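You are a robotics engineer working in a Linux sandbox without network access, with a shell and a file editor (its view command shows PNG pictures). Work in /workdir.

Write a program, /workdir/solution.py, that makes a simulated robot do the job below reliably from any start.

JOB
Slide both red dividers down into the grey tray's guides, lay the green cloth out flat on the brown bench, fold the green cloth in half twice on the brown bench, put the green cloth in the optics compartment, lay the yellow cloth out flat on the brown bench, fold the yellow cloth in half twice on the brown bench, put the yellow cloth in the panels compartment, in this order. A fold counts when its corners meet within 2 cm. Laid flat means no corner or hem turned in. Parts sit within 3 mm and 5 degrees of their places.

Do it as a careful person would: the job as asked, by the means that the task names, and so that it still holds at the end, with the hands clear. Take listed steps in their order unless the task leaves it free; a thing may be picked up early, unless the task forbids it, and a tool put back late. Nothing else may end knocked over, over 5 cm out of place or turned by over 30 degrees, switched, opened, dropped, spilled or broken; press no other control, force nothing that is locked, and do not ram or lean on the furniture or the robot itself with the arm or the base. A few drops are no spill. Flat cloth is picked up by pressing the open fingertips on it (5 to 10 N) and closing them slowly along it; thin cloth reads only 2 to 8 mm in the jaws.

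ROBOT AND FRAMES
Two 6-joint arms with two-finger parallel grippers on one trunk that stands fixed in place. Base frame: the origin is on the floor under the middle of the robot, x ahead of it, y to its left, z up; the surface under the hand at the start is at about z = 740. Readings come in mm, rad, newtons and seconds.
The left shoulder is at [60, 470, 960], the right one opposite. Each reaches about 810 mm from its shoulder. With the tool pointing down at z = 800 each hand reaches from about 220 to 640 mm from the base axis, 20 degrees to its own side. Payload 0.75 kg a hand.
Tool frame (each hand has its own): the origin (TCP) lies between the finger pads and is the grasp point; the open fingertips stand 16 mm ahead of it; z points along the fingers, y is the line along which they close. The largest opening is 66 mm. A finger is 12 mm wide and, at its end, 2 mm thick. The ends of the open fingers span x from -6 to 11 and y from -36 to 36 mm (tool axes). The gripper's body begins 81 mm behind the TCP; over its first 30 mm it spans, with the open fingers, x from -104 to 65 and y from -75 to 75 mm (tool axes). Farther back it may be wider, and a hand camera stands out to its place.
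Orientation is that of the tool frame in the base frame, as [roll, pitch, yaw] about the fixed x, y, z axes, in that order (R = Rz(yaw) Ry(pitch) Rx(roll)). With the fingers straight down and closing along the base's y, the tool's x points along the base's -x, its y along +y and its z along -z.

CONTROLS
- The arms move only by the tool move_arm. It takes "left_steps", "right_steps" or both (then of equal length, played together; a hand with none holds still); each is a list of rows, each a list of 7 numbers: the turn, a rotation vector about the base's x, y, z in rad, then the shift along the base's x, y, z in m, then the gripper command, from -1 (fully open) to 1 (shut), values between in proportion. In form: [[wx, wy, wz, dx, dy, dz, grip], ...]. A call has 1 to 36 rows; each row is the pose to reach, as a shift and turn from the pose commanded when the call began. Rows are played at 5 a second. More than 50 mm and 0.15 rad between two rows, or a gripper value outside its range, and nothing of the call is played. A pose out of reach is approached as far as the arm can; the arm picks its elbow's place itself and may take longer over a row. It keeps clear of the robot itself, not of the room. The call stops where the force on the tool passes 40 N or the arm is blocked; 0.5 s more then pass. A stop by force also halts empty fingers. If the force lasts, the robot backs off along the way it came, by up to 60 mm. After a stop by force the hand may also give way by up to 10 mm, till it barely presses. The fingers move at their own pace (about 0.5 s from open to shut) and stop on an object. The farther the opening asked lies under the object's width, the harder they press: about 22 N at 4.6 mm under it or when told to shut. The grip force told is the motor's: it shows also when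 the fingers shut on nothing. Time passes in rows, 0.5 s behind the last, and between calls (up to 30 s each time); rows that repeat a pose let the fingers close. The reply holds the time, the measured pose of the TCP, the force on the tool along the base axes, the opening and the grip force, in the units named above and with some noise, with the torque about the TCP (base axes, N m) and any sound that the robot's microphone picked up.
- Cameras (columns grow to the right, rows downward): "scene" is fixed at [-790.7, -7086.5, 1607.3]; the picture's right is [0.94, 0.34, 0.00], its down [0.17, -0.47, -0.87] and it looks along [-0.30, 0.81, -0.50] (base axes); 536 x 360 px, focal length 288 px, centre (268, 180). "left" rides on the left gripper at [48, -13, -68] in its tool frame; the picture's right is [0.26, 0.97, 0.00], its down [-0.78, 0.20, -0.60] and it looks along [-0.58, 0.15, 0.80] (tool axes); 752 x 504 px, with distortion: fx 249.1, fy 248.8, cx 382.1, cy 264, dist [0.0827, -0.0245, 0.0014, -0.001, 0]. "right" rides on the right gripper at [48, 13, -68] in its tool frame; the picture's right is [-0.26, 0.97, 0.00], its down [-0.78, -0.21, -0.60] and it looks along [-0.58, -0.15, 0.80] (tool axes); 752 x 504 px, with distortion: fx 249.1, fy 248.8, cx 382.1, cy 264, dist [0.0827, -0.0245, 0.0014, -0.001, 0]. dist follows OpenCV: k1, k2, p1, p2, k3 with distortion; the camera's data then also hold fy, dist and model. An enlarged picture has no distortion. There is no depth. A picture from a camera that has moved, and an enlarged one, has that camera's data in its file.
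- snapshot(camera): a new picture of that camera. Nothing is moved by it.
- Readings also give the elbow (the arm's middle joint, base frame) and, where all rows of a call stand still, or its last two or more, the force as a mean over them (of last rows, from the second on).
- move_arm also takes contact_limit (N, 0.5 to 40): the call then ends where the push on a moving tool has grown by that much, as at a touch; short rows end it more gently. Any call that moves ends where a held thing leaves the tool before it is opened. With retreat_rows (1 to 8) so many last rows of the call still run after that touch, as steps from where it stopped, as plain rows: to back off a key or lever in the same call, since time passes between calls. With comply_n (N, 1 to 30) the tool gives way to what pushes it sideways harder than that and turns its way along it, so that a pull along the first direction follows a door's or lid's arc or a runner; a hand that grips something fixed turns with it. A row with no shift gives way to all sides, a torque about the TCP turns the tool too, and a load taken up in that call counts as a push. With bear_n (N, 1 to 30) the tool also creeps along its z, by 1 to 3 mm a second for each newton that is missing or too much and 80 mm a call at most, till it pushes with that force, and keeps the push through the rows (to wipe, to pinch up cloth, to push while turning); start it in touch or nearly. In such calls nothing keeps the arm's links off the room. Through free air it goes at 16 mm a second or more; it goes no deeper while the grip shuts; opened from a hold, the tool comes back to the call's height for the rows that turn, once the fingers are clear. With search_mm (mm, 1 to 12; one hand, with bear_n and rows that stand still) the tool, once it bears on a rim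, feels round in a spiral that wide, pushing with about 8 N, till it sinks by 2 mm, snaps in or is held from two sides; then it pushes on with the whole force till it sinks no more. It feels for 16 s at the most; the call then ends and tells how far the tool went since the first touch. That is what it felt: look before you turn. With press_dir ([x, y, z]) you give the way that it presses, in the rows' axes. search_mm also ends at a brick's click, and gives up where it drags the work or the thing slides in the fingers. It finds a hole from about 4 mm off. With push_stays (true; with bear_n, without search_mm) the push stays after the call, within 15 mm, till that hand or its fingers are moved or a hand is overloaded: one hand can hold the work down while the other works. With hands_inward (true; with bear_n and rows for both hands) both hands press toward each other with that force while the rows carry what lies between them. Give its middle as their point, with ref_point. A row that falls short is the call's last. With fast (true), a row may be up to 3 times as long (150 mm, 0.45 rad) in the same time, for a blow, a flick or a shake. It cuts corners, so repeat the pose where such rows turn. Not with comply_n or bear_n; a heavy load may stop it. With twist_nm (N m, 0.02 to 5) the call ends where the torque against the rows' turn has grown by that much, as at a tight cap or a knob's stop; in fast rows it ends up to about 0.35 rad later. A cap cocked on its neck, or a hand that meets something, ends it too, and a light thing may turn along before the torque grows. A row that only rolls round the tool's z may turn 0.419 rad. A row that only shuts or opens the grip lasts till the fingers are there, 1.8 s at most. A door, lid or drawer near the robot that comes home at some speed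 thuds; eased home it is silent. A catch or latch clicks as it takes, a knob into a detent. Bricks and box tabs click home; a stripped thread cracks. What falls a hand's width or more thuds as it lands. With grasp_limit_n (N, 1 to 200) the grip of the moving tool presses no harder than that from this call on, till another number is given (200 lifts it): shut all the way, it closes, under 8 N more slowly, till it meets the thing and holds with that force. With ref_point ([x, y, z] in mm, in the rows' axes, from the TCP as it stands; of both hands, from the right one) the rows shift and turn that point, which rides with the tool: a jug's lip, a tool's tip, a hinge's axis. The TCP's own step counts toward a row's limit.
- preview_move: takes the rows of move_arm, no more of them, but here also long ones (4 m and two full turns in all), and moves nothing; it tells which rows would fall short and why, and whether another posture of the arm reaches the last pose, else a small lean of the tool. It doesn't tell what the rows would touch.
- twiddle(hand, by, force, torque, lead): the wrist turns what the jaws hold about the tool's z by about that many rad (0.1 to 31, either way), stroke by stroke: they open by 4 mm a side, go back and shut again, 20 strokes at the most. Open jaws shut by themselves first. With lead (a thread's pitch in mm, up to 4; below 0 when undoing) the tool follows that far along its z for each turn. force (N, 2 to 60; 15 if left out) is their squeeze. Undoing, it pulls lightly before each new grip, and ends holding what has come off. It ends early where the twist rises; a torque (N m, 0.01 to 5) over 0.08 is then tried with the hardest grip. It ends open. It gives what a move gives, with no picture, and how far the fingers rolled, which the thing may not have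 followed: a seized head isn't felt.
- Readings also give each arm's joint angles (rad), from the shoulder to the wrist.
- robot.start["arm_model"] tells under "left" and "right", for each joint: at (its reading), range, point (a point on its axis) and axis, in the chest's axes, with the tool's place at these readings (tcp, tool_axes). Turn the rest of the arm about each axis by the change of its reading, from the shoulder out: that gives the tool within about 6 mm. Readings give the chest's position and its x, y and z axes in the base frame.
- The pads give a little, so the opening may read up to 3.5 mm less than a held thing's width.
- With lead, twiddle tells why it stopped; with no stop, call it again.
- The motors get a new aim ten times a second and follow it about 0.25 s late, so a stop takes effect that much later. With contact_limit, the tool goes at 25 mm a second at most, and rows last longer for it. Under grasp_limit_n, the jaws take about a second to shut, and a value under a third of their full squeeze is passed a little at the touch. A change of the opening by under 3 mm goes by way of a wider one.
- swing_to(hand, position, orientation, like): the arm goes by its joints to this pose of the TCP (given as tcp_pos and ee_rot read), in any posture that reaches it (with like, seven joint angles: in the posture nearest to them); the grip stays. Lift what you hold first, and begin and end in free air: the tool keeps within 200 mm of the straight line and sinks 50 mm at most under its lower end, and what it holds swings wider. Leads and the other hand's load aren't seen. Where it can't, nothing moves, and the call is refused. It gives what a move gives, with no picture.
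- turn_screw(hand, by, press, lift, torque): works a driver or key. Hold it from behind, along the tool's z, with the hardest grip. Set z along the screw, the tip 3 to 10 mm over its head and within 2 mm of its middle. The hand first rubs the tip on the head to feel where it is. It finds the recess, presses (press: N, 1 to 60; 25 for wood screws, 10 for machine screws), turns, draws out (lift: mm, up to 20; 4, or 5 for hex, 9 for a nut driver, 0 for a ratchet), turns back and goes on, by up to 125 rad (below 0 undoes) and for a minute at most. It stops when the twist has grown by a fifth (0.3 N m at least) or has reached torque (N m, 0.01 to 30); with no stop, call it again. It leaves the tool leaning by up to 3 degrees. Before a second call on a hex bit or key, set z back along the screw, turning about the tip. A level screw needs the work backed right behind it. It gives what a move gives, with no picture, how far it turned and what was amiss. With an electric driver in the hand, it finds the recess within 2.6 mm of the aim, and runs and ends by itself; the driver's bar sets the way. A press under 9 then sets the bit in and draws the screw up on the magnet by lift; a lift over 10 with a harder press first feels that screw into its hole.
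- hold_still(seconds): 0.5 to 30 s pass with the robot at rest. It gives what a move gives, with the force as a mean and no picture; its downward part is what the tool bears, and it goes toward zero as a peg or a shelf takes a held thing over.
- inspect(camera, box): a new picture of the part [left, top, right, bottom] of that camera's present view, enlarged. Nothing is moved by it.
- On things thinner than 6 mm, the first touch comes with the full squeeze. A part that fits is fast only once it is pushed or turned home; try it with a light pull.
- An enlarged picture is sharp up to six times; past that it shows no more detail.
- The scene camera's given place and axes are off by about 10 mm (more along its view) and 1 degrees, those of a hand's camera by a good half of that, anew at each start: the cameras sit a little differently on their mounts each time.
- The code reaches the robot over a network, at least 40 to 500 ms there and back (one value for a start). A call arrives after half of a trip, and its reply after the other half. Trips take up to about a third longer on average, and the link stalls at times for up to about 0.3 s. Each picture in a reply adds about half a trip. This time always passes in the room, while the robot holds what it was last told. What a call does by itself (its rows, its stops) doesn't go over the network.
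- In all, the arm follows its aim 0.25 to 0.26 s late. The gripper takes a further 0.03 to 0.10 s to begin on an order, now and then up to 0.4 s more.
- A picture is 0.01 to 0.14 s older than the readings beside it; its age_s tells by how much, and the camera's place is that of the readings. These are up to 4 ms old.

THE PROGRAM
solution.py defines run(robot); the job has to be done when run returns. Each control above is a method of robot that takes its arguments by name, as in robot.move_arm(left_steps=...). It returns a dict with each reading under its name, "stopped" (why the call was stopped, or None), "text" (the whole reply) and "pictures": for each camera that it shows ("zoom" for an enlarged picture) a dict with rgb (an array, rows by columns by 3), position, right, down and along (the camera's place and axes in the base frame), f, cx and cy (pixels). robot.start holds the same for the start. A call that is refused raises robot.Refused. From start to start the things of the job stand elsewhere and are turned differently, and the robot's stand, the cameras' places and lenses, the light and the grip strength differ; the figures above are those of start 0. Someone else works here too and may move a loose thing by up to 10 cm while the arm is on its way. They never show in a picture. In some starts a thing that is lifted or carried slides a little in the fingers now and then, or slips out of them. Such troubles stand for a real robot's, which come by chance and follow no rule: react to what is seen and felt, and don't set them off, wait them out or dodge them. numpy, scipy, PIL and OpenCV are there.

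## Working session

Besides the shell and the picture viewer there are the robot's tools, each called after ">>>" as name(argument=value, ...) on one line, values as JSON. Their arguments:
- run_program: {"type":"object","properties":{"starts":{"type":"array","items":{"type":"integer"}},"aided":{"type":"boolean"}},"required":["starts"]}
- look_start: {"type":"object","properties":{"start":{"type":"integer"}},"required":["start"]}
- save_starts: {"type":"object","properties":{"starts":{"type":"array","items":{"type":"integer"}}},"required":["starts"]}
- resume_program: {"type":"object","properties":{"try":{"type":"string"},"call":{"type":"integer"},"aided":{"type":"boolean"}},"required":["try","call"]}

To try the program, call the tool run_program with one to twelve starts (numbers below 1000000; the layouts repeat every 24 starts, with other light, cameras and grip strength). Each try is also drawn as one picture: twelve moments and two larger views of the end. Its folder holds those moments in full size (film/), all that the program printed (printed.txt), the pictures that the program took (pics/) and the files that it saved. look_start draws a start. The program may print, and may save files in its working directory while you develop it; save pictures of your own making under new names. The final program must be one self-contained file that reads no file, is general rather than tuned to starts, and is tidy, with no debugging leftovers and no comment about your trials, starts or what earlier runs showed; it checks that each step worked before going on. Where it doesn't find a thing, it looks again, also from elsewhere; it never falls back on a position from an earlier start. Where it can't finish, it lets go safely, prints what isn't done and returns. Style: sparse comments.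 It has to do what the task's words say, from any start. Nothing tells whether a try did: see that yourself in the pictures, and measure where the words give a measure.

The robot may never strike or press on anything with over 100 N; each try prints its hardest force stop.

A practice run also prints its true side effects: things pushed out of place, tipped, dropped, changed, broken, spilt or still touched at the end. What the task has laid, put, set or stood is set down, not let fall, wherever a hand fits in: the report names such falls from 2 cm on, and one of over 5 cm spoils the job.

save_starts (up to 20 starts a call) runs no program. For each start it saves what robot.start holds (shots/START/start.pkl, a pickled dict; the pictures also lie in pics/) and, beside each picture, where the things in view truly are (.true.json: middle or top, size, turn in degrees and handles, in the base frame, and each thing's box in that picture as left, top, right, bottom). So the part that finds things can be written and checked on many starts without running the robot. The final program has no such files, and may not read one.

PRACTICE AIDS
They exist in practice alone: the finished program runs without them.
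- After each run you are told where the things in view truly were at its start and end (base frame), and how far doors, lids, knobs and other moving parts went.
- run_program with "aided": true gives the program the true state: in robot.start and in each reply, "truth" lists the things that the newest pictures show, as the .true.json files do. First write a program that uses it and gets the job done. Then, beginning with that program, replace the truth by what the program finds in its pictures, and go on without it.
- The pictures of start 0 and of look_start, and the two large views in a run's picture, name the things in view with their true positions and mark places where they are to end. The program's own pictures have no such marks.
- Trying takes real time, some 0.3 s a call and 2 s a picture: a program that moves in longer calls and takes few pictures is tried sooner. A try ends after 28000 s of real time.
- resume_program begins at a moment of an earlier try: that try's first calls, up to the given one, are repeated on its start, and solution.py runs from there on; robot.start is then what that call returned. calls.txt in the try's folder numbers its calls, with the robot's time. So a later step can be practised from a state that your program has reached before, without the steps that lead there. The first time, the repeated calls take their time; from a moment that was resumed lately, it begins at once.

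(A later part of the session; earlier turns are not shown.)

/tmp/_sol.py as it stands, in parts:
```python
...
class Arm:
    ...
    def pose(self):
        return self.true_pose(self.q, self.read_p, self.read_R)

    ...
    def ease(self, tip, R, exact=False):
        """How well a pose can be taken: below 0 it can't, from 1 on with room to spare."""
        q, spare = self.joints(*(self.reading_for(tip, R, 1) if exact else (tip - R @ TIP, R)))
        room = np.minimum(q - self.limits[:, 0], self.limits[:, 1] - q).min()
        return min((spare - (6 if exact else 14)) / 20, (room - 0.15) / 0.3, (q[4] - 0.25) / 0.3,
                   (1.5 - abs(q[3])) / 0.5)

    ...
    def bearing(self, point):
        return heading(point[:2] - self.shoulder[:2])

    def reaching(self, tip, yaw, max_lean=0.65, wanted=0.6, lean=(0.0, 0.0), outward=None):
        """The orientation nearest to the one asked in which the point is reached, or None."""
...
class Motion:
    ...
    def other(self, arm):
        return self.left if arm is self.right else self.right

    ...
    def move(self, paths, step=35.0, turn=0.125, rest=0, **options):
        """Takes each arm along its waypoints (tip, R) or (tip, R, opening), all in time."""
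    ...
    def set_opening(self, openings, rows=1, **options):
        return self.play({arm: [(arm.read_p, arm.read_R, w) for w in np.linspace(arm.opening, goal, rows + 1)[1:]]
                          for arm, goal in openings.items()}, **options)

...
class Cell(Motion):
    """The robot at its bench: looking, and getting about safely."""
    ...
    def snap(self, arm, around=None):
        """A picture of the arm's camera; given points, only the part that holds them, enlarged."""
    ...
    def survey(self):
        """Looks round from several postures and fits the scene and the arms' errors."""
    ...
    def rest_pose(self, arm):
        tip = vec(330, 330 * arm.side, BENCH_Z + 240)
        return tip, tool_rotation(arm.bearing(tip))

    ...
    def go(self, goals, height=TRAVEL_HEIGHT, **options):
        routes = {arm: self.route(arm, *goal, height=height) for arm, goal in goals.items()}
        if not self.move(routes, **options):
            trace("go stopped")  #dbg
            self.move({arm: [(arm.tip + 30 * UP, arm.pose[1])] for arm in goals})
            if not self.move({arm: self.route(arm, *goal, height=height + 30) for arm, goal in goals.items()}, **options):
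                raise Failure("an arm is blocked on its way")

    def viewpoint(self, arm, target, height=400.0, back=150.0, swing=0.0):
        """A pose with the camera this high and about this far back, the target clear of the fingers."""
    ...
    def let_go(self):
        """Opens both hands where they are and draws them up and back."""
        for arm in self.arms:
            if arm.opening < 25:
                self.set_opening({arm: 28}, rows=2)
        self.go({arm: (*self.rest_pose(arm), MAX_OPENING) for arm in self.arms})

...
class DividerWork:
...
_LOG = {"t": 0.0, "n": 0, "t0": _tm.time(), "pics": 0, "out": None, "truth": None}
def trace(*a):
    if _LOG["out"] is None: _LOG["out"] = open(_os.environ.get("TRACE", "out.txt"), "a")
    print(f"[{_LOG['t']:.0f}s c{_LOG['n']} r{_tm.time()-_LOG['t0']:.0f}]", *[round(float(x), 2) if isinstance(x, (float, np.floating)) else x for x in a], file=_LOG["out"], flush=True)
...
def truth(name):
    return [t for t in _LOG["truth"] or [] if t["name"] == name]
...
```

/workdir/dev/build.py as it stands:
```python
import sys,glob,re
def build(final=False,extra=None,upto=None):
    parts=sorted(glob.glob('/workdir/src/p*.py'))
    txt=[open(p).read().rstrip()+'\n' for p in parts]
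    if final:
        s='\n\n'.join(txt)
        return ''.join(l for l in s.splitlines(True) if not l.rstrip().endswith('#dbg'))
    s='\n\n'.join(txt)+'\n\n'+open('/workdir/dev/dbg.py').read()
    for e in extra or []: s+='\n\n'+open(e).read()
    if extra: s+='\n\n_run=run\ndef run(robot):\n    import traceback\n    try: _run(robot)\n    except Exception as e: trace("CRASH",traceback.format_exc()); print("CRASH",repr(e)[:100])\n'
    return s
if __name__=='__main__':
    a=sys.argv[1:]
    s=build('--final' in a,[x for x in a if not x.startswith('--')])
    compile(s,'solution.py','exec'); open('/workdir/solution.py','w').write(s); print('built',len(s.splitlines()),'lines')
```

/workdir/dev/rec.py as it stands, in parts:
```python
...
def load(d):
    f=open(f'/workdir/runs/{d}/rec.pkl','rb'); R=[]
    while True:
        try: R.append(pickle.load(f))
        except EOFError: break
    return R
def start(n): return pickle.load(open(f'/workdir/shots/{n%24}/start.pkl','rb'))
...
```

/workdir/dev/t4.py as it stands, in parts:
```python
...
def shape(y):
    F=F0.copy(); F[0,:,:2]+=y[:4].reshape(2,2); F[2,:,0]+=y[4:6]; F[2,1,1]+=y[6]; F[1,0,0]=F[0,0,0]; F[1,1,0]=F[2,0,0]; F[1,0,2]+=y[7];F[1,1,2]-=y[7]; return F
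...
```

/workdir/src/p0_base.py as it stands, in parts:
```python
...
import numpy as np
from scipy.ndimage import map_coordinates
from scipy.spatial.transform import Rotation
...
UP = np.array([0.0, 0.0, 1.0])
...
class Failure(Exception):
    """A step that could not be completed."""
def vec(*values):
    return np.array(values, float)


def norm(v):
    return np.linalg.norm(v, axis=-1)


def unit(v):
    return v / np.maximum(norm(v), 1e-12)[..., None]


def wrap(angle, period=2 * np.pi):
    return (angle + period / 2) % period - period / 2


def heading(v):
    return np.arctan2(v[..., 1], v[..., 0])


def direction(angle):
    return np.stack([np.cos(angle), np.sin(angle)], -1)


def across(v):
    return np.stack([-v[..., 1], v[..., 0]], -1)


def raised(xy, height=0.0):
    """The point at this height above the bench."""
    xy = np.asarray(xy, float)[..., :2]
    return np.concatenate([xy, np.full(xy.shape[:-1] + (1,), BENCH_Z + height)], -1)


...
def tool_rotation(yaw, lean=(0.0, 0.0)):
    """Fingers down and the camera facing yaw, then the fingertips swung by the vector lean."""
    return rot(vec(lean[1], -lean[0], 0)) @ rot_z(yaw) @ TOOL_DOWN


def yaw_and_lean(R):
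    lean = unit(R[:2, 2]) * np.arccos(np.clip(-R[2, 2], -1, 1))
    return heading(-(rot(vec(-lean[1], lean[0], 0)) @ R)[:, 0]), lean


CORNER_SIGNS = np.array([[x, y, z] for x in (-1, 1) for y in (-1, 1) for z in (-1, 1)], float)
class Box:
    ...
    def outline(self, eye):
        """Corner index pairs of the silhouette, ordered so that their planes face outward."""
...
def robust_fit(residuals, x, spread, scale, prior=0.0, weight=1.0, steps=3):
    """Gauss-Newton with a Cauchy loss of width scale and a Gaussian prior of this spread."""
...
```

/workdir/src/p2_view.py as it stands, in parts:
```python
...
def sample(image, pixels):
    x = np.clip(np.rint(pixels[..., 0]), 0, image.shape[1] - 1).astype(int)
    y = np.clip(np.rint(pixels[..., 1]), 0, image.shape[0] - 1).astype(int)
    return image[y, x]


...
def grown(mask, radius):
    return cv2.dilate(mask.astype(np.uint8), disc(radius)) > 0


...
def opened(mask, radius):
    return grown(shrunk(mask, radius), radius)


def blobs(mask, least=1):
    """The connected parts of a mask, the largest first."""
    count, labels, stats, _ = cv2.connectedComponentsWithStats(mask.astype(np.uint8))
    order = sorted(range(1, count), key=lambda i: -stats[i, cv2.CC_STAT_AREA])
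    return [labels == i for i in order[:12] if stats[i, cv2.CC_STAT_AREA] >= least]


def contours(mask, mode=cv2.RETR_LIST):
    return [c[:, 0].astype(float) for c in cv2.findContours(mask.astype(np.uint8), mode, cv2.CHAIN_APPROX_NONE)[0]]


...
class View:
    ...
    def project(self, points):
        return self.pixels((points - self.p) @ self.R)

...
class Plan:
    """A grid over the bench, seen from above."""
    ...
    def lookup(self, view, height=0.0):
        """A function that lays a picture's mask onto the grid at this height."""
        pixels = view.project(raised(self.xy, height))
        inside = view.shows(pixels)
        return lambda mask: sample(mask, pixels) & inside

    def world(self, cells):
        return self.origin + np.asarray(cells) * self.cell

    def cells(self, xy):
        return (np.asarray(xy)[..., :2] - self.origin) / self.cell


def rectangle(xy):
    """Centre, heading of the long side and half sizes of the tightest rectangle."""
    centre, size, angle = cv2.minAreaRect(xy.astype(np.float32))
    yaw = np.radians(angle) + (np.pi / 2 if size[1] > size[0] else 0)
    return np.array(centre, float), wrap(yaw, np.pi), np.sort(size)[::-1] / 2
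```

View /tmp/a.png

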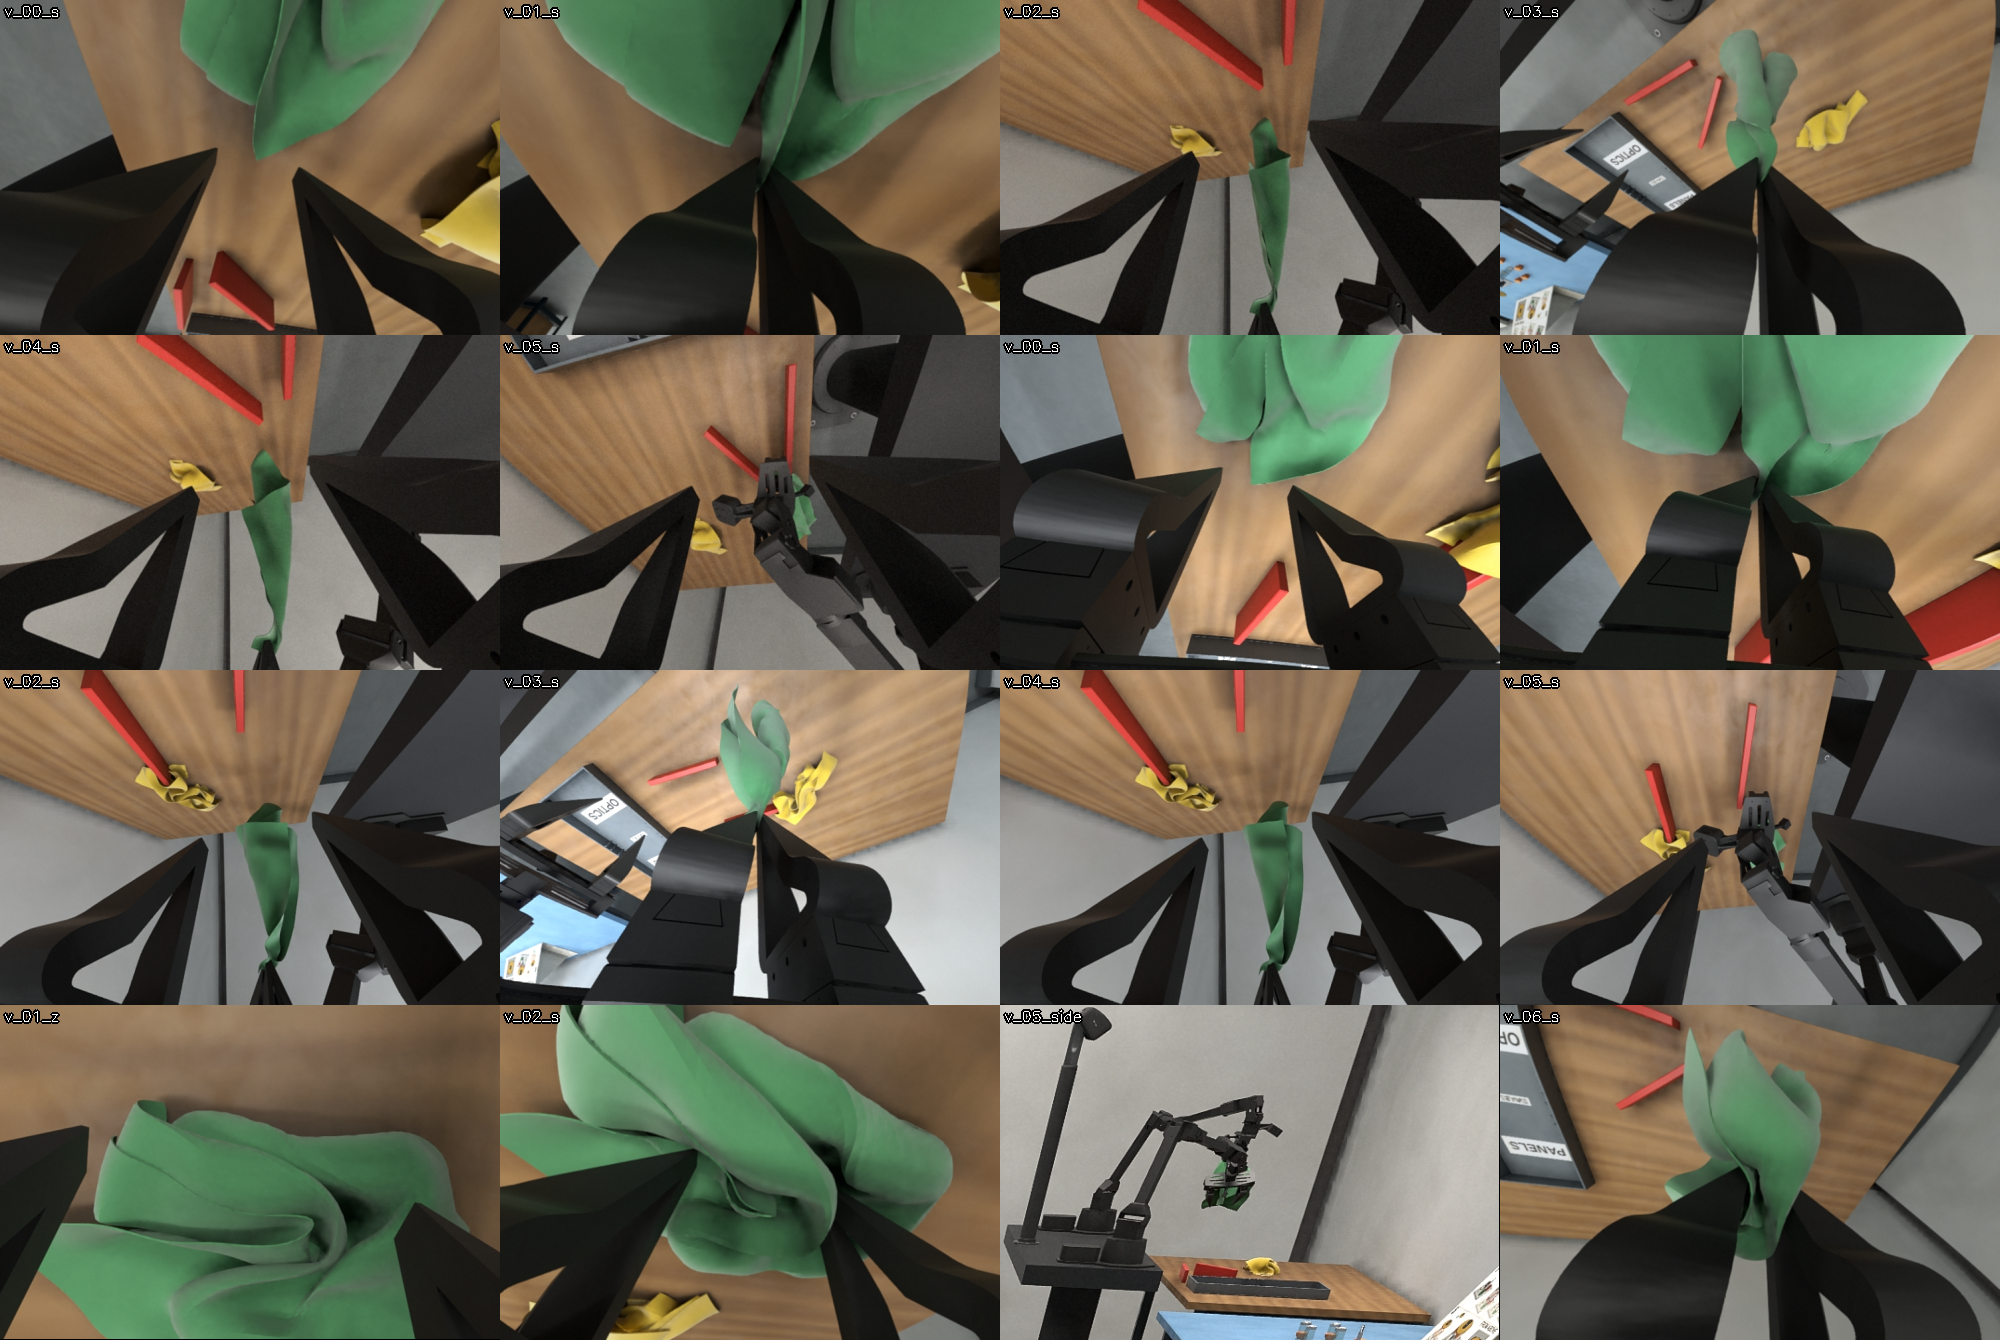

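```bash
cd /workdir && cat > src/p7_sheet.py <<'EOF'
class Sheet:
    """A cloth's silhouette on the bench."""

    def __init__(self, views, colour, centre, reach=380.0, cell=1.5):
        self.views, self.plan = views, Plan(centre, reach, cell)
        cloth, bare = np.zeros((2,) + self.plan.xy.shape[:2], bool)
        for view in views:
            masks, laid = view.masks(), self.plan.lookup(view, 2)
            cloth |= laid(masks[colour])
            bare |= laid(masks["wood"] & ~masks[colour])
        parts = blobs(opened(cloth & ~bare, 1), 300 / cell ** 2)
        if not parts:
            raise Failure(f"the {colour} cloth isn't in sight")
        self.mask, self.bare = parts[0], grown(bare, 5 / cell)
        rim = max(contours(self.mask, cv2.RETR_EXTERNAL), key=len)
        self.outline = evenly_spaced(self.plan.world(rim))
        self.sure = sample(self.bare, self.plan.cells(self.outline))
        self.points = self.plan.xy[self.mask]
        self.centre, self.area = self.points.mean(0), len(self.points) * cell ** 2

    def tip_near(self, xy, radius=35.0):
        """The silhouette's outermost point round this one, and the way it points."""
        tip = self.outline[norm(self.outline - xy).argmin()]
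        for _ in range(2):
            outward = unit(tip - self.points[norm(self.points - tip) < radius].mean(0))
            near = self.outline[norm(self.outline - tip) < 12]
            tip = near[(near @ outward).argmax()]
        return tip, outward

    def farthest(self, origin):
        return self.tip_near(self.outline[norm(self.outline - origin[:2]).argmax()])


def evenly_spaced(loop, spacing=1.0):
    loop = gaussian_filter1d(loop, 1.0, axis=0, mode="wrap")
    loop = np.vstack([loop, loop[:1]])
    way = np.r_[0, np.cumsum(norm(np.diff(loop, axis=0)))]
    at = np.arange(0, way[-1], spacing)
    return np.stack([np.interp(at, way, loop[:, 0]), np.interp(at, way, loop[:, 1])], 1)


def quadrangle(outline):
    """The corners of the four lines that follow an outline best, anticlockwise."""
    centre, yaw, half = rectangle(outline)
    lines = []
    for k in range(4):
        normal = direction(yaw + k * np.pi / 2)
        along, out = (outline - centre) @ across(normal), (outline - centre) @ normal
        keep = (np.abs(along) < 0.85 * half[1 - k % 2]) & (out > 0.6 * half[k % 2])
        x = vec(half[k % 2], 0)
        for scale in (10, 4, 2):
            x = robust_fit(lambda y: out[keep] - y[0] - y[1] * along[keep], x, [50, 0.3], scale, prior=x)
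        lines.append(np.r_[normal - x[1] * across(normal), x[0]])
    return np.array([centre + np.linalg.solve([a[:2], b[:2]], [a[2], b[2]]) for a, b in zip(lines, lines[1:] + lines[:1])])


def hang_length(view, colour, top):
    """How far a cloth hangs below the point that holds it."""
    parts = blobs(view.masks()[colour], 60)
    if not parts:
        raise Failure(f"the {colour} cloth isn't in sight")
    rays, facing = view.rays(np.vstack(contours(parts[0]))) @ view.R.T, unit((top - view.p) * [1, 1, 0])
    points = view.p + rays * ((top - view.p) @ facing / np.maximum(rays @ facing, 1e-3))[:, None]
    return top[2] - points[:, 2].min(), norm((points - top)[points[:, 2].argmin(), :2])
EOF
sed -i 's/from scipy.ndimage import map_coordinates/from scipy.ndimage import gaussian_filter1d, map_coordinates/' src/p0_base.py
cat > src/p8_hands.py <<'EOF'
# Spheres round a hand, from its fingertips: centre and radius.
HAND_SPHERES = np.array([[0, 0, -15, 25], [0, 25, -60, 33], [0, -25, -60, 33], [0, 50, -108, 30], [0, -50, -108, 30],
                         [-75, 0, -112, 35], [42, 0, -92, 28], [0, 0, -115, 50], [0, 0, -170, 45], [0, 0, -216, 45]], float)
PRESS_DEPTH = 6.0


def hands_gap(pose, other):
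    a, b = (p + HAND_SPHERES[:, :3] @ R.T for p, R in (pose[:2], other[:2]))
    return (norm(a[:, None] - b) - HAND_SPHERES[:, 3, None] - HAND_SPHERES[:, 3]).min()


class Hands:
    """The ways of taking, carrying and laying down cloth."""

    def __init__(self, cell):
        self.cell = cell

    def pinch_poses(self, arm, xy, facing, stiffness=1.0):
        """Costs and poses with the jaws level, closing across the heading facing where that is in reach."""
        tip, options = raised(xy), []
        for yaw in facing + np.arange(24) * np.pi / 12:
            for lean in (0, 0.15, -0.15, 0.3, -0.3, 0.45, -0.45, 0.6, -0.6):
                R = tool_rotation(yaw, lean * direction(yaw))
                if min(arm.ease(tip, R), arm.ease(tip + 45 * UP, R)) > 0.25:
                    cost = stiffness * abs(wrap(yaw - facing, np.pi)) + 1.5 * abs(lean) \
                        + 0.15 * abs(wrap(yaw - arm.bearing(tip)))
                    options.append((cost, tip, R))
        return sorted(options, key=lambda option: option[0])

    def plan_pinch(self, spots, stiffness=1.0):
        """Poses for {arm: (xy, facing)} that keep the hands apart, with their cost; or None."""
        options = {arm: self.pinch_poses(arm, *spot, stiffness) for arm, spot in spots.items()}
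        for arm in self.cell.arms:
            options.setdefault(arm, [(0, *arm.pose)] if arm.opening == 0 else [(0, *self.cell.rest_pose(arm))])
        left, right = options[self.cell.left][:40], options[self.cell.right][:40]
        for a, b in sorted(((a, b) for a in left for b in right), key=lambda pair: pair[0][0] + pair[1][0]):
            if hands_gap(a[1:], b[1:]) > 25:
                poses = {self.cell.left: a[1:], self.cell.right: b[1:]}
                return a[0] + b[0], {arm: poses[arm] for arm in spots}
        return None

    def hover(self, poses, opening, height=45):
        self.cell.go({arm: (tip + height * UP, R, opening) for arm, (tip, R) in poses.items()}, height=90, rest=1)

    def pinch(self, poses, opening, depth=PRESS_DEPTH, rows=6):
        """Presses the open fingertips down, closes them along the bench and lifts a little."""
        paths = {arm: [(tip + 15 * UP, R, opening), (tip + 4 * UP, R), (tip - depth * UP, R), (tip - depth * UP, R)]
                 + [(tip - depth * UP, R, w) for w in np.linspace(opening, 0, rows + 1)[1:]]
                 + [(tip - depth * UP, R), (tip + 4 * UP, R), (tip + 18 * UP, R)] for arm, (tip, R) in poses.items()}
        self.cell.move(paths, step=16)
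        trace("pinch", [(arm.name, arm.width, arm.tip - poses[arm][0], np.degrees(yaw_and_lean(poses[arm][1])[0]).round(), norm(yaw_and_lean(poses[arm][1])[1]).round(2)) for arm in poses])  #dbg
        return all(arm.width > 0.7 for arm in poses)

    def held_pose(self, arm, tip, yaw, lean=(0.0, 0.0)):
        R = arm.reaching(tip, yaw, max_lean=0.9, lean=lean)
        if R is None:
            raise Failure(f"the cloth is out of the {arm.name} hand's reach")
        return tip, R

    def release(self, arms, opening=30):
        cell = self.cell
        cell.set_opening({arm: opening for arm in arms}, rows=3)
        cell.move({arm: [(arm.tip - 25 * arm.pose[1][:, 2], arm.pose[1]),
                         self.held_pose(arm, arm.tip - 25 * arm.pose[1][:, 2] + 45 * UP, *yaw_and_lean(arm.pose[1]))]
                   for arm in arms}, step=15)

    def stretch(self, most=350):
        """Draws the hands apart till the cloth is taut; gives their distance."""
        cell = self.cell
        way = unit(cell.left.tip - cell.right.tip)
        for _ in range(4):
            before = norm(cell.left.tip - cell.right.tip)
            extra = (most - before) / 2
            if extra < 3 or cell.move({arm: [(arm.tip + arm.side * extra * way, arm.pose[1])] for arm in cell.arms},
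                                      step=5, contact_limit=5):
                break
            trace("stretch", before, norm(cell.left.tip - cell.right.tip), cell.left.force @ way, cell.right.force @ way, cell.left.width, cell.right.width)  #dbg
            if norm(cell.left.tip - cell.right.tip) < before + 8:
                break
        return norm(cell.left.tip - cell.right.tip)
EOF
cat > dev/x4.py <<'EOF'
def tc(colour):
    t=truth(colour+' cloth')
    return (np.array(t[0]['own_corners'])+_LOG['off'],t[0]['lies_open'],t[0]['top_z']) if t else None
def tlog(tag,colour):
    t=tc(colour)
    trace(tag,*( [t[0].round().astype(int).tolist(),t[1],t[2]] if t else ['no truth']))
def draw_sheet(sh,*pts):
    ims=[]
    for v in sh.views:
        px=v.project(raised(sh.plan.xy,2)).astype(np.float32)
        ims.append(cv2.remap(v.rgb[...,::-1],px[...,0],px[...,1],cv2.INTER_LINEAR))
    im=ims[0].copy() if len(ims)==1 else (ims[0]//2+ims[1]//2)
    cv2.polylines(im,[np.rint(sh.plan.cells(sh.outline)).astype(np.int32)],True,(255,255,255),1)
    for p in pts: cv2.circle(im,tuple(int(x) for x in sh.plan.cells(p)),4,(0,0,255),1)
    cv2.imwrite(f"d_{_LOG['n']:04d}_sheet.jpg",np.rot90(im[::-1],1))
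def look(c,arms,colour,target,reach=230):
    c.go({a:(*c.viewpoint(a,raised(target)),66) for a in arms},rest=1)
    box=raised(np.array(target[:2])+reach*CORNER_SIGNS[::2,:2])
    return Sheet([c.snap(a) for a in arms],colour,target)
def take(c,h,arm,colour,tip,out,inset=16,side=0.0,opening=40):
    xy=tip-inset*out+side*across(out)
    plan=h.plan_pinch({arm:(xy,heading(out))})
    if plan is None: raise Failure('no pinch')
    h.hover(plan[1],opening); c.snap(arm); tlog('before pinch',colour); trace('aim',xy)
    ok=h.pinch(plan[1],opening); c.snap(arm); tlog('after pinch',colour)
    return ok
def lay_two(c,h,colour,yc,x0=265,x1=565):
    L,R=c.left,c.right
    span=norm(L.tip-R.tip)
    yaw={a:a.bearing(vec(450,yc+120*a.side)) for a in c.arms}
    def at(x,hh,s): return {a:h.held_pose(a,raised(vec(x,yc+a.side*s/2),hh),yaw[a]) for a in c.arms}
    c.move({a:[h.held_pose(a,raised(a.tip,150),*yaw_and_lean(a.pose[1]))] for a in c.arms},step=30)
    mid=at(360,265,max(span-20,190))
    c.move({a:[mid[a]] for a in c.arms},step=22)
    span=h.stretch(); c.snap(L); tlog('stretched %.0f'%span,colour)
    span-=4
    pts=[at(x0,265,span)]
    c.move({a:[p[a] for p in pts] for a in c.arms},step=20,rest=2)
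    pts=[at(x0+20,235,span),at(x0+130,125,span),at(x1-50,35,span),at(x1,8,span)]
    c.move({a:[p[a] for p in pts] for a in c.arms},step=18)
    c.snap(L); tlog('laid',colour); trace(L.tip,R.tip,L.width,R.width)
def drag_one(c,h,arm,colour,start,way):
    o=c.other(arm)
    yaw=yaw_and_lean(arm.pose[1])[0]
    top=raised(start,365)
    c.move({arm:[h.held_pose(arm,raised(arm.tip,200),yaw),h.held_pose(arm,raised(arm.tip,365),yaw),h.held_pose(arm,top,arm.bearing(top))],
            o:[(*c.viewpoint(o,raised(start,90),height=300,back=330),66)]},step=30,rest=3)
    Lh,off=hang_length(c.snap(o),colour,arm.tip); tlog('hang %.0f %.0f'%(Lh,off),colour)
    yaw=arm.bearing(top)
    c.move({arm:[h.held_pose(arm,raised(start+way*d,hh),yaw) for d,hh in ((0,min(Lh+15,365)),(25,Lh-20),(Lh*0.6,Lh*0.42),(Lh+5,30),(Lh+35,10))]},step=22)
    return Lh
def run(robot):
    st=int(_os.getcwd().split('start')[-1])
    c=Cell(robot); views=c.survey()
    _LOG['off']=np.r_[(c.scene.bench.centre[:2]-[t for t in robot.start['truth'] if t['name']=='brown bench'][0]['top'][:2]),0]
    views=[views[i] for i in (0,1,8,9,14,15,16,17)]
    DividerWork(c,views).run()
    h=Hands(c); L,R=c.left,c.right
    colour='green' if st!=2 else 'yellow'
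    c.let_go()
    sh=Sheet(views,colour,(500,250)); sh=look(c,[L],colour,sh.centre); tlog('heap',colour)
    tip,out=sh.farthest(sh.centre); draw_sheet(sh,tip)
    if not take(c,h,L,colour,tip,out): raise Failure('miss 0')
    yc=max(0,c.scene.tray.centre[1]+94+170)
    Lh=drag_one(c,h,L,colour,vec(340,yc-60),direction(1.45) if colour=='green' else direction(0.9))
    sh=look(c,[R],colour,vec(360,yc)); tlog('dragged',colour)
    tip,out=sh.farthest(L.tip); draw_sheet(sh,tip); d=norm(tip-L.tip[:2]); trace('tail',tip,out,d)
    if d>295:
        A=L
        ring=sh.outline[np.abs(norm(sh.outline-tip)-65)<1.5]
        e=ring[np.abs((ring-tip)@across(unit(tip-L.tip[:2]))).argmax()]
        tip,out=sh.tip_near(e); tip=e
        ok=take(c,h,R,colour,tip,out,inset=10,opening=32)
    else:
        A=R; ok=take(c,h,R,colour,tip,out)
    if not ok: raise Failure('miss 1')
    for it in range(3):
        lay_two(c,h,colour,yc)
        B=c.other(A); line=unit((B.tip-A.tip)[:2]); span=norm(B.tip-A.tip)
        h.release([B])
        sh=look(c,[B],colour,vec(440,yc)); tlog('look area %.0f'%sh.area,colour)
        if sh.area>47000: break
        tip,out=sh.tip_near(sh.outline[np.abs((sh.outline-A.tip[:2])@across(line)).argmax()]); draw_sheet(sh,tip); trace('tail',tip,out,norm(tip-A.tip[:2]))
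        if not take(c,h,B,colour,tip,out): raise Failure('miss 2')
    h.release([a for a in c.arms if a.opening==0])
    sh=look(c,[L,R],colour,vec(440,yc)); tlog('final area %.0f'%sh.area,colour); q=quadrangle(sh.outline); draw_sheet(sh,*q); trace(q.round(),norm(q-np.roll(q,1,0)))
    c.snap(L,around=raised(sh.outline,0)+np.c_[unit(sh.outline-sh.centre)*25,0*sh.outline[:,0]])
    _pk.dump(({a.name:(a.errors,a.mount,a.told_mount) for a in c.arms},[(b.centre,b.R,b.half) for b in (c.scene.bench,c.scene.tray)],_LOG['off']),open('state.pkl','wb'))
EOF
python dev/build.py dev/x4.py; cd dev; python - <<'EOF'
import json,glob
for s in range(24):
    T={}
    for f in glob.glob(f'/workdir/shots/{s}/pics/*.true.json'):
        for t in json.load(open(f))['things']: T.setdefault(t['name'],t)
    print(s,T['brown bench']['top'][:2],[T[k]['centre'][:2] if k in T else None for k in ('green cloth','yellow cloth')])
EOF
```

```text
built 1565 lines
0 [635.0, 50.0] [[424.0, 390.0], [626.0, 289.0]]
1 [585.0, -100.0] [[341.0, 162.0], [532.0, 215.0]]
2 [585.0, 100.0] [[329.0, 439.0], [524.0, 314.0]]
3 [585.0, 0.0] [[331.0, 352.0], [601.0, 262.0]]
4 [585.0, 0.0] [[342.0, 351.0], [586.0, 267.0]]
5 [635.0, -50.0] [[362.0, 260.0], [605.0, 224.0]]
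6 [585.0, 100.0] [[361.0, 424.0], [552.0, 292.0]]
7 [585.0, -100.0] [[310.0, 221.0], [580.0, 140.0]]
8 [585.0, -100.0] [[339.0, 274.0], [578.0, 181.0]]
9 [635.0, -50.0] [[398.0, 294.0], [590.0, 246.0]]
10 [585.0, -100.0] [[356.0, 179.0], [567.0, 184.0]]
11 [585.0, -200.0] [[351.0, 70.0], [540.0, 29.0]]Traceback (most recent call last):
  File "<stdin>", line 6, in <module>
KeyError: 'brown bench'
```

>>> run_program(starts=[0,2,3,4,6,9], aided=true)

```text
start 0: the program ran to its end; ended at 132 s after 78 calls; force stops 0; side effects: optics cloth is still touched; picture: runs/017_start0/film.png
truly, at the start (base frame, mm): divider middle [439.0, 32.0, 762.0], turned -54.0 degrees; divider middle [332.0, -16.0, 762.0], turned 86.0 degrees; green cloth middle [424.0, 390.0, 760.0], its own corners [[414.0, 370.0, 741.0], [377.0, 331.0, 744.0], [416.0, 279.0, 756.0], [491.0, 452.0, 741.0]], 30% lying open; brown bench top [635.0, 50.0, 740.0], turned -90.0 degrees; yellow cloth middle [626.0, 289.0, 758.0], its own corners [[574.0, 374.0, 743.0], [599.0, 297.0, 741.0], [616.0, 204.0, 741.0], [611.0, 346.0, 760.0]], 22% lying open; panels compartment top [639.0, -260.0, 744.0], turned -90.0 degrees; cloth tray middle [527.0, -260.0, 757.0], turned -90.0 degrees
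truly, at the end (base frame, mm): divider middle [506.0, -260.0, 766.0], turned -90.0 degrees; divider middle [549.0, -260.0, 766.0], turned 90.0 degrees; green cloth middle [344.0, 154.0, 751.0], its own corners [[295.0, -3.0, 741.0], [414.0, 90.0, 741.0], [381.0, 270.0, 743.0], [406.0, 123.0, 744.0]], 38% lying open; yellow cloth middle [626.0, 289.0, 758.0], its own corners [[574.0, 374.0, 743.0], [599.0, 297.0, 741.0], [616.0, 204.0, 741.0], [611.0, 346.0, 760.0]], 22% lying open; cloth tray middle [527.0, -260.0, 757.0], turned -90.0 degrees
CRASH Failure('miss 1')

start 2: the program ran to its end; ended at 227 s after 124 calls; force stops 0; side effects: none; picture: runs/017_start2/film.png
truly, at the start (base frame, mm): divider middle [332.0, 27.0, 762.0], turned -128.0 degrees; divider middle [565.0, 40.0, 762.0], turned 172.0 degrees; green cloth middle [329.0, 439.0, 757.0], its own corners [[324.0, 431.0, 740.0], [302.0, 369.0, 769.0], [338.0, 326.0, 742.0], [394.0, 522.0, 742.0]], 29% lying open; brown bench top [585.0, 100.0, 740.0], turned -90.0 degrees; optics compartment top [365.0, -210.0, 744.0], turned -90.0 degrees; yellow cloth middle [524.0, 314.0, 759.0], its own corners [[449.0, 371.0, 745.0], [516.0, 328.0, 740.0], [550.0, 214.0, 741.0], [478.0, 325.0, 759.0]], 24% lying open; panels compartment top [589.0, -210.0, 744.0], turned -90.0 degrees
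truly, at the end (base frame, mm): divider middle [498.0, -210.0, 766.0], turned -90.0 degrees; divider middle [456.0, -210.0, 766.0], turned 90.0 degrees; green cloth middle [329.0, 439.0, 757.0], its own corners [[324.0, 431.0, 740.0], [302.0, 369.0, 769.0], [338.0, 326.0, 742.0], [394.0, 522.0, 742.0]], 29% lying open; brown bench top [585.0, 100.0, 740.0], turned -90.0 degrees; optics compartment top [365.0, -210.0, 744.0], turned -90.0 degrees; yellow cloth middle [485.0, 78.0, 743.0], its own corners [[375.0, 223.0, 747.0], [531.0, 136.0, 741.0], [568.0, -71.0, 747.0], [376.0, -21.0, 741.0]], 83% lying open; panels compartment top [589.0, -211.0, 744.0], turned -90.0 degrees; cloth tray middle [477.0, -211.0, 757.0], turned -90.0 degrees

start 3: the program ran to its end; ended at 147 s after 86 calls; force stops 0; side effects: optics cloth is still touched; picture: runs/017_start3/film.png
truly, at the start (base frame, mm): divider middle [328.0, -45.0, 762.0], turned 97.0 degrees; divider middle [509.0, -60.0, 762.0], turned -122.0 degrees; green cloth middle [331.0, 352.0, 758.0], its own corners [[328.0, 333.0, 740.0], [302.0, 270.0, 762.0], [346.0, 247.0, 746.0], [390.0, 421.0, 741.0]], 29% lying open; brown bench top [585.0, 0.0, 740.0], turned -90.0 degrees; optics compartment top [365.0, -310.0, 744.0], turned -90.0 degrees; yellow cloth middle [601.0, 262.0, 758.0], its own corners [[512.0, 333.0, 741.0], [565.0, 268.0, 741.0], [595.0, 176.0, 741.0], [687.0, 203.0, 745.0]], 23% lying open; panels compartment top [589.0, -310.0, 744.0], turned -90.0 degrees; cloth tray middle [477.0, -310.0, 757.0], turned -90.0 degrees
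truly, at the end (base frame, mm): divider middle [496.0, -310.0, 766.0], turned 90.0 degrees; divider middle [453.0, -311.0, 766.0], turned -90.0 degrees; green cloth middle [397.0, 186.0, 747.0], its own corners [[221.0, 154.0, 745.0], [385.0, 216.0, 741.0], [571.0, 171.0, 766.0], [414.0, 199.0, 741.0]], 47% lying open; brown bench top [585.0, 0.0, 740.0], turned -90.0 degrees; optics compartment top [363.0, -310.0, 744.0], turned -90.0 degrees; yellow cloth middle [601.0, 262.0, 758.0], its own corners [[512.0, 333.0, 741.0], [565.0, 268.0, 741.0], [595.0, 176.0, 741.0], [687.0, 203.0, 745.0]], 23% lying open; panels compartment top [587.0, -310.0, 744.0], turned -90.0 degrees; cloth tray middle [475.0, -310.0, 757.0], turned -90.0 degrees
CRASH Failure('no pinch')

start 4: the program ran to its end; ended at 377 s after 235 calls; force stops 4, the hardest at 43 N; side effects: none; picture: runs/017_start4/film.png
truly, at the start (base frame, mm): divider middle [348.0, -4.0, 762.0], turned 78.0 degrees; divider middle [535.0, -49.0, 762.0], turned 160.0 degrees; green cloth middle [342.0, 351.0, 758.0], its own corners [[341.0, 342.0, 740.0], [301.0, 293.0, 761.0], [333.0, 328.0, 807.0], [436.0, 407.0, 741.0]], 26% lying open; brown bench top [585.0, 0.0, 740.0], turned -90.0 degrees; optics compartment top [365.0, -310.0, 744.0], turned -90.0 degrees; yellow cloth middle [586.0, 267.0, 756.0], its own corners [[526.0, 355.0, 746.0], [574.0, 286.0, 740.0], [597.0, 140.0, 741.0], [635.0, 279.0, 750.0]], 22% lying open; panels compartment top [589.0, -310.0, 744.0], turned -90.0 degrees; cloth tray middle [477.0, -310.0, 757.0], turned -90.0 degrees
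truly, at the end (base frame, mm): divider middle [462.0, -313.0, 750.0], turned -46.0 degrees; divider middle [528.0, -305.0, 750.0], turned 128.0 degrees; green cloth middle [342.0, 351.0, 758.0], its own corners [[341.0, 342.0, 740.0], [301.0, 293.0, 761.0], [333.0, 328.0, 807.0], [436.0, 407.0, 741.0]], 26% lying open; brown bench top [585.0, 0.0, 740.0], turned -90.0 degrees; optics compartment top [372.0, -309.0, 744.0], turned -91.0 degrees; yellow cloth middle [586.0, 267.0, 756.0], its own corners [[526.0, 355.0, 746.0], [574.0, 286.0, 740.0], [597.0, 140.0, 741.0], [635.0, 279.0, 750.0]], 22% lying open; panels compartment top [596.0, -313.0, 744.0], turned -91.0 degrees; cloth tray middle [484.0, -311.0, 757.0], turned -91.0 degrees
CRASH Failure("the dividers aren't both in their guides")

start 6: the program ran to its end; ended at 168 s after 88 calls; force stops 0; side effects: optics cloth is still touched; dusting cloth is still touched; picture: runs/017_start6/film.png
truly, at the start (base frame, mm): divider middle [454.0, 35.0, 762.0], turned -102.0 degrees; divider middle [299.0, 126.0, 762.0], turned 86.0 degrees; green cloth middle [361.0, 424.0, 758.0], its own corners [[374.0, 422.0, 741.0], [329.0, 354.0, 743.0], [379.0, 318.0, 761.0], [425.0, 490.0, 741.0]], 28% lying open; brown bench top [585.0, 100.0, 740.0], turned -90.0 degrees; optics compartment top [365.0, -210.0, 744.0], turned -90.0 degrees; yellow cloth middle [552.0, 292.0, 758.0], its own corners [[485.0, 382.0, 741.0], [518.0, 290.0, 741.0], [532.0, 211.0, 741.0], [653.0, 243.0, 744.0]], 25% lying open; panels compartment top [589.0, -210.0, 744.0], turned -90.0 degrees; cloth tray middle [477.0, -210.0, 757.0], turned -90.0 degrees
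truly, at the end (base frame, mm): divider middle [457.0, -228.0, 766.0], turned -93.0 degrees; divider middle [499.0, -231.0, 766.0], turned 87.0 degrees; green cloth middle [395.0, 224.0, 750.0], its own corners [[296.0, 137.0, 741.0], [333.0, 288.0, 741.0], [581.0, 215.0, 751.0], [386.0, 308.0, 740.0]], 44% lying open; brown bench top [585.0, 100.0, 740.0], turned -90.0 degrees; optics compartment top [366.0, -223.0, 744.0], turned -93.0 degrees; yellow cloth middle [561.0, 291.0, 758.0], its own corners [[486.0, 378.0, 741.0], [518.0, 290.0, 741.0], [558.0, 207.0, 741.0], [665.0, 250.0, 743.0]], 25% lying open; panels compartment top [590.0, -237.0, 744.0], turned -93.0 degrees; cloth tray middle [478.0, -230.0, 757.0], turned -93.0 degrees
CRASH Failure('no pinch')

start 9: the program ran to its end; ended at 279 s after 123 calls; force stops 0; side effects: none; picture: runs/017_start9/film.png
truly, at the start (base frame, mm): divider middle [384.0, -64.0, 762.0], turned 53.0 degrees; divider middle [601.0, -64.0, 762.0], turned 173.0 degrees; green cloth middle [398.0, 294.0, 758.0], its own corners [[382.0, 288.0, 740.0], [333.0, 218.0, 749.0], [372.0, 262.0, 766.0], [457.0, 340.0, 741.0]], 29% lying open; brown bench top [635.0, -50.0, 740.0], turned -90.0 degrees; optics compartment top [415.0, -360.0, 744.0], turned -90.0 degrees; yellow cloth middle [590.0, 246.0, 762.0], its own corners [[560.0, 348.0, 741.0], [558.0, 278.0, 741.0], [522.0, 173.0, 741.0], [632.0, 224.0, 775.0]], 21% lying open; panels compartment top [639.0, -360.0, 744.0], turned -90.0 degrees
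truly, at the end (base frame, mm): divider middle [551.0, -360.0, 766.0], turned 90.0 degrees; divider middle [508.0, -359.0, 766.0], turned 90.0 degrees; green cloth middle [495.0, -30.0, 743.0], its own corners [[399.0, -169.0, 741.0], [360.0, 83.0, 746.0], [545.0, 92.0, 742.0], [570.0, -108.0, 751.0]], 75% lying open; brown bench top [635.0, -50.0, 740.0], turned -90.0 degrees; optics compartment top [417.0, -359.0, 744.0], turned -90.0 degrees; yellow cloth middle [590.0, 246.0, 762.0], its own corners [[560.0, 348.0, 741.0], [558.0, 278.0, 741.0], [522.0, 174.0, 741.0], [632.0, 224.0, 774.0]], 21% lying open; panels compartment top [641.0, -360.0, 744.0], turned -90.0 degrees; cloth tray middle [529.0, -360.0, 757.0], turned -90.0 degrees
```

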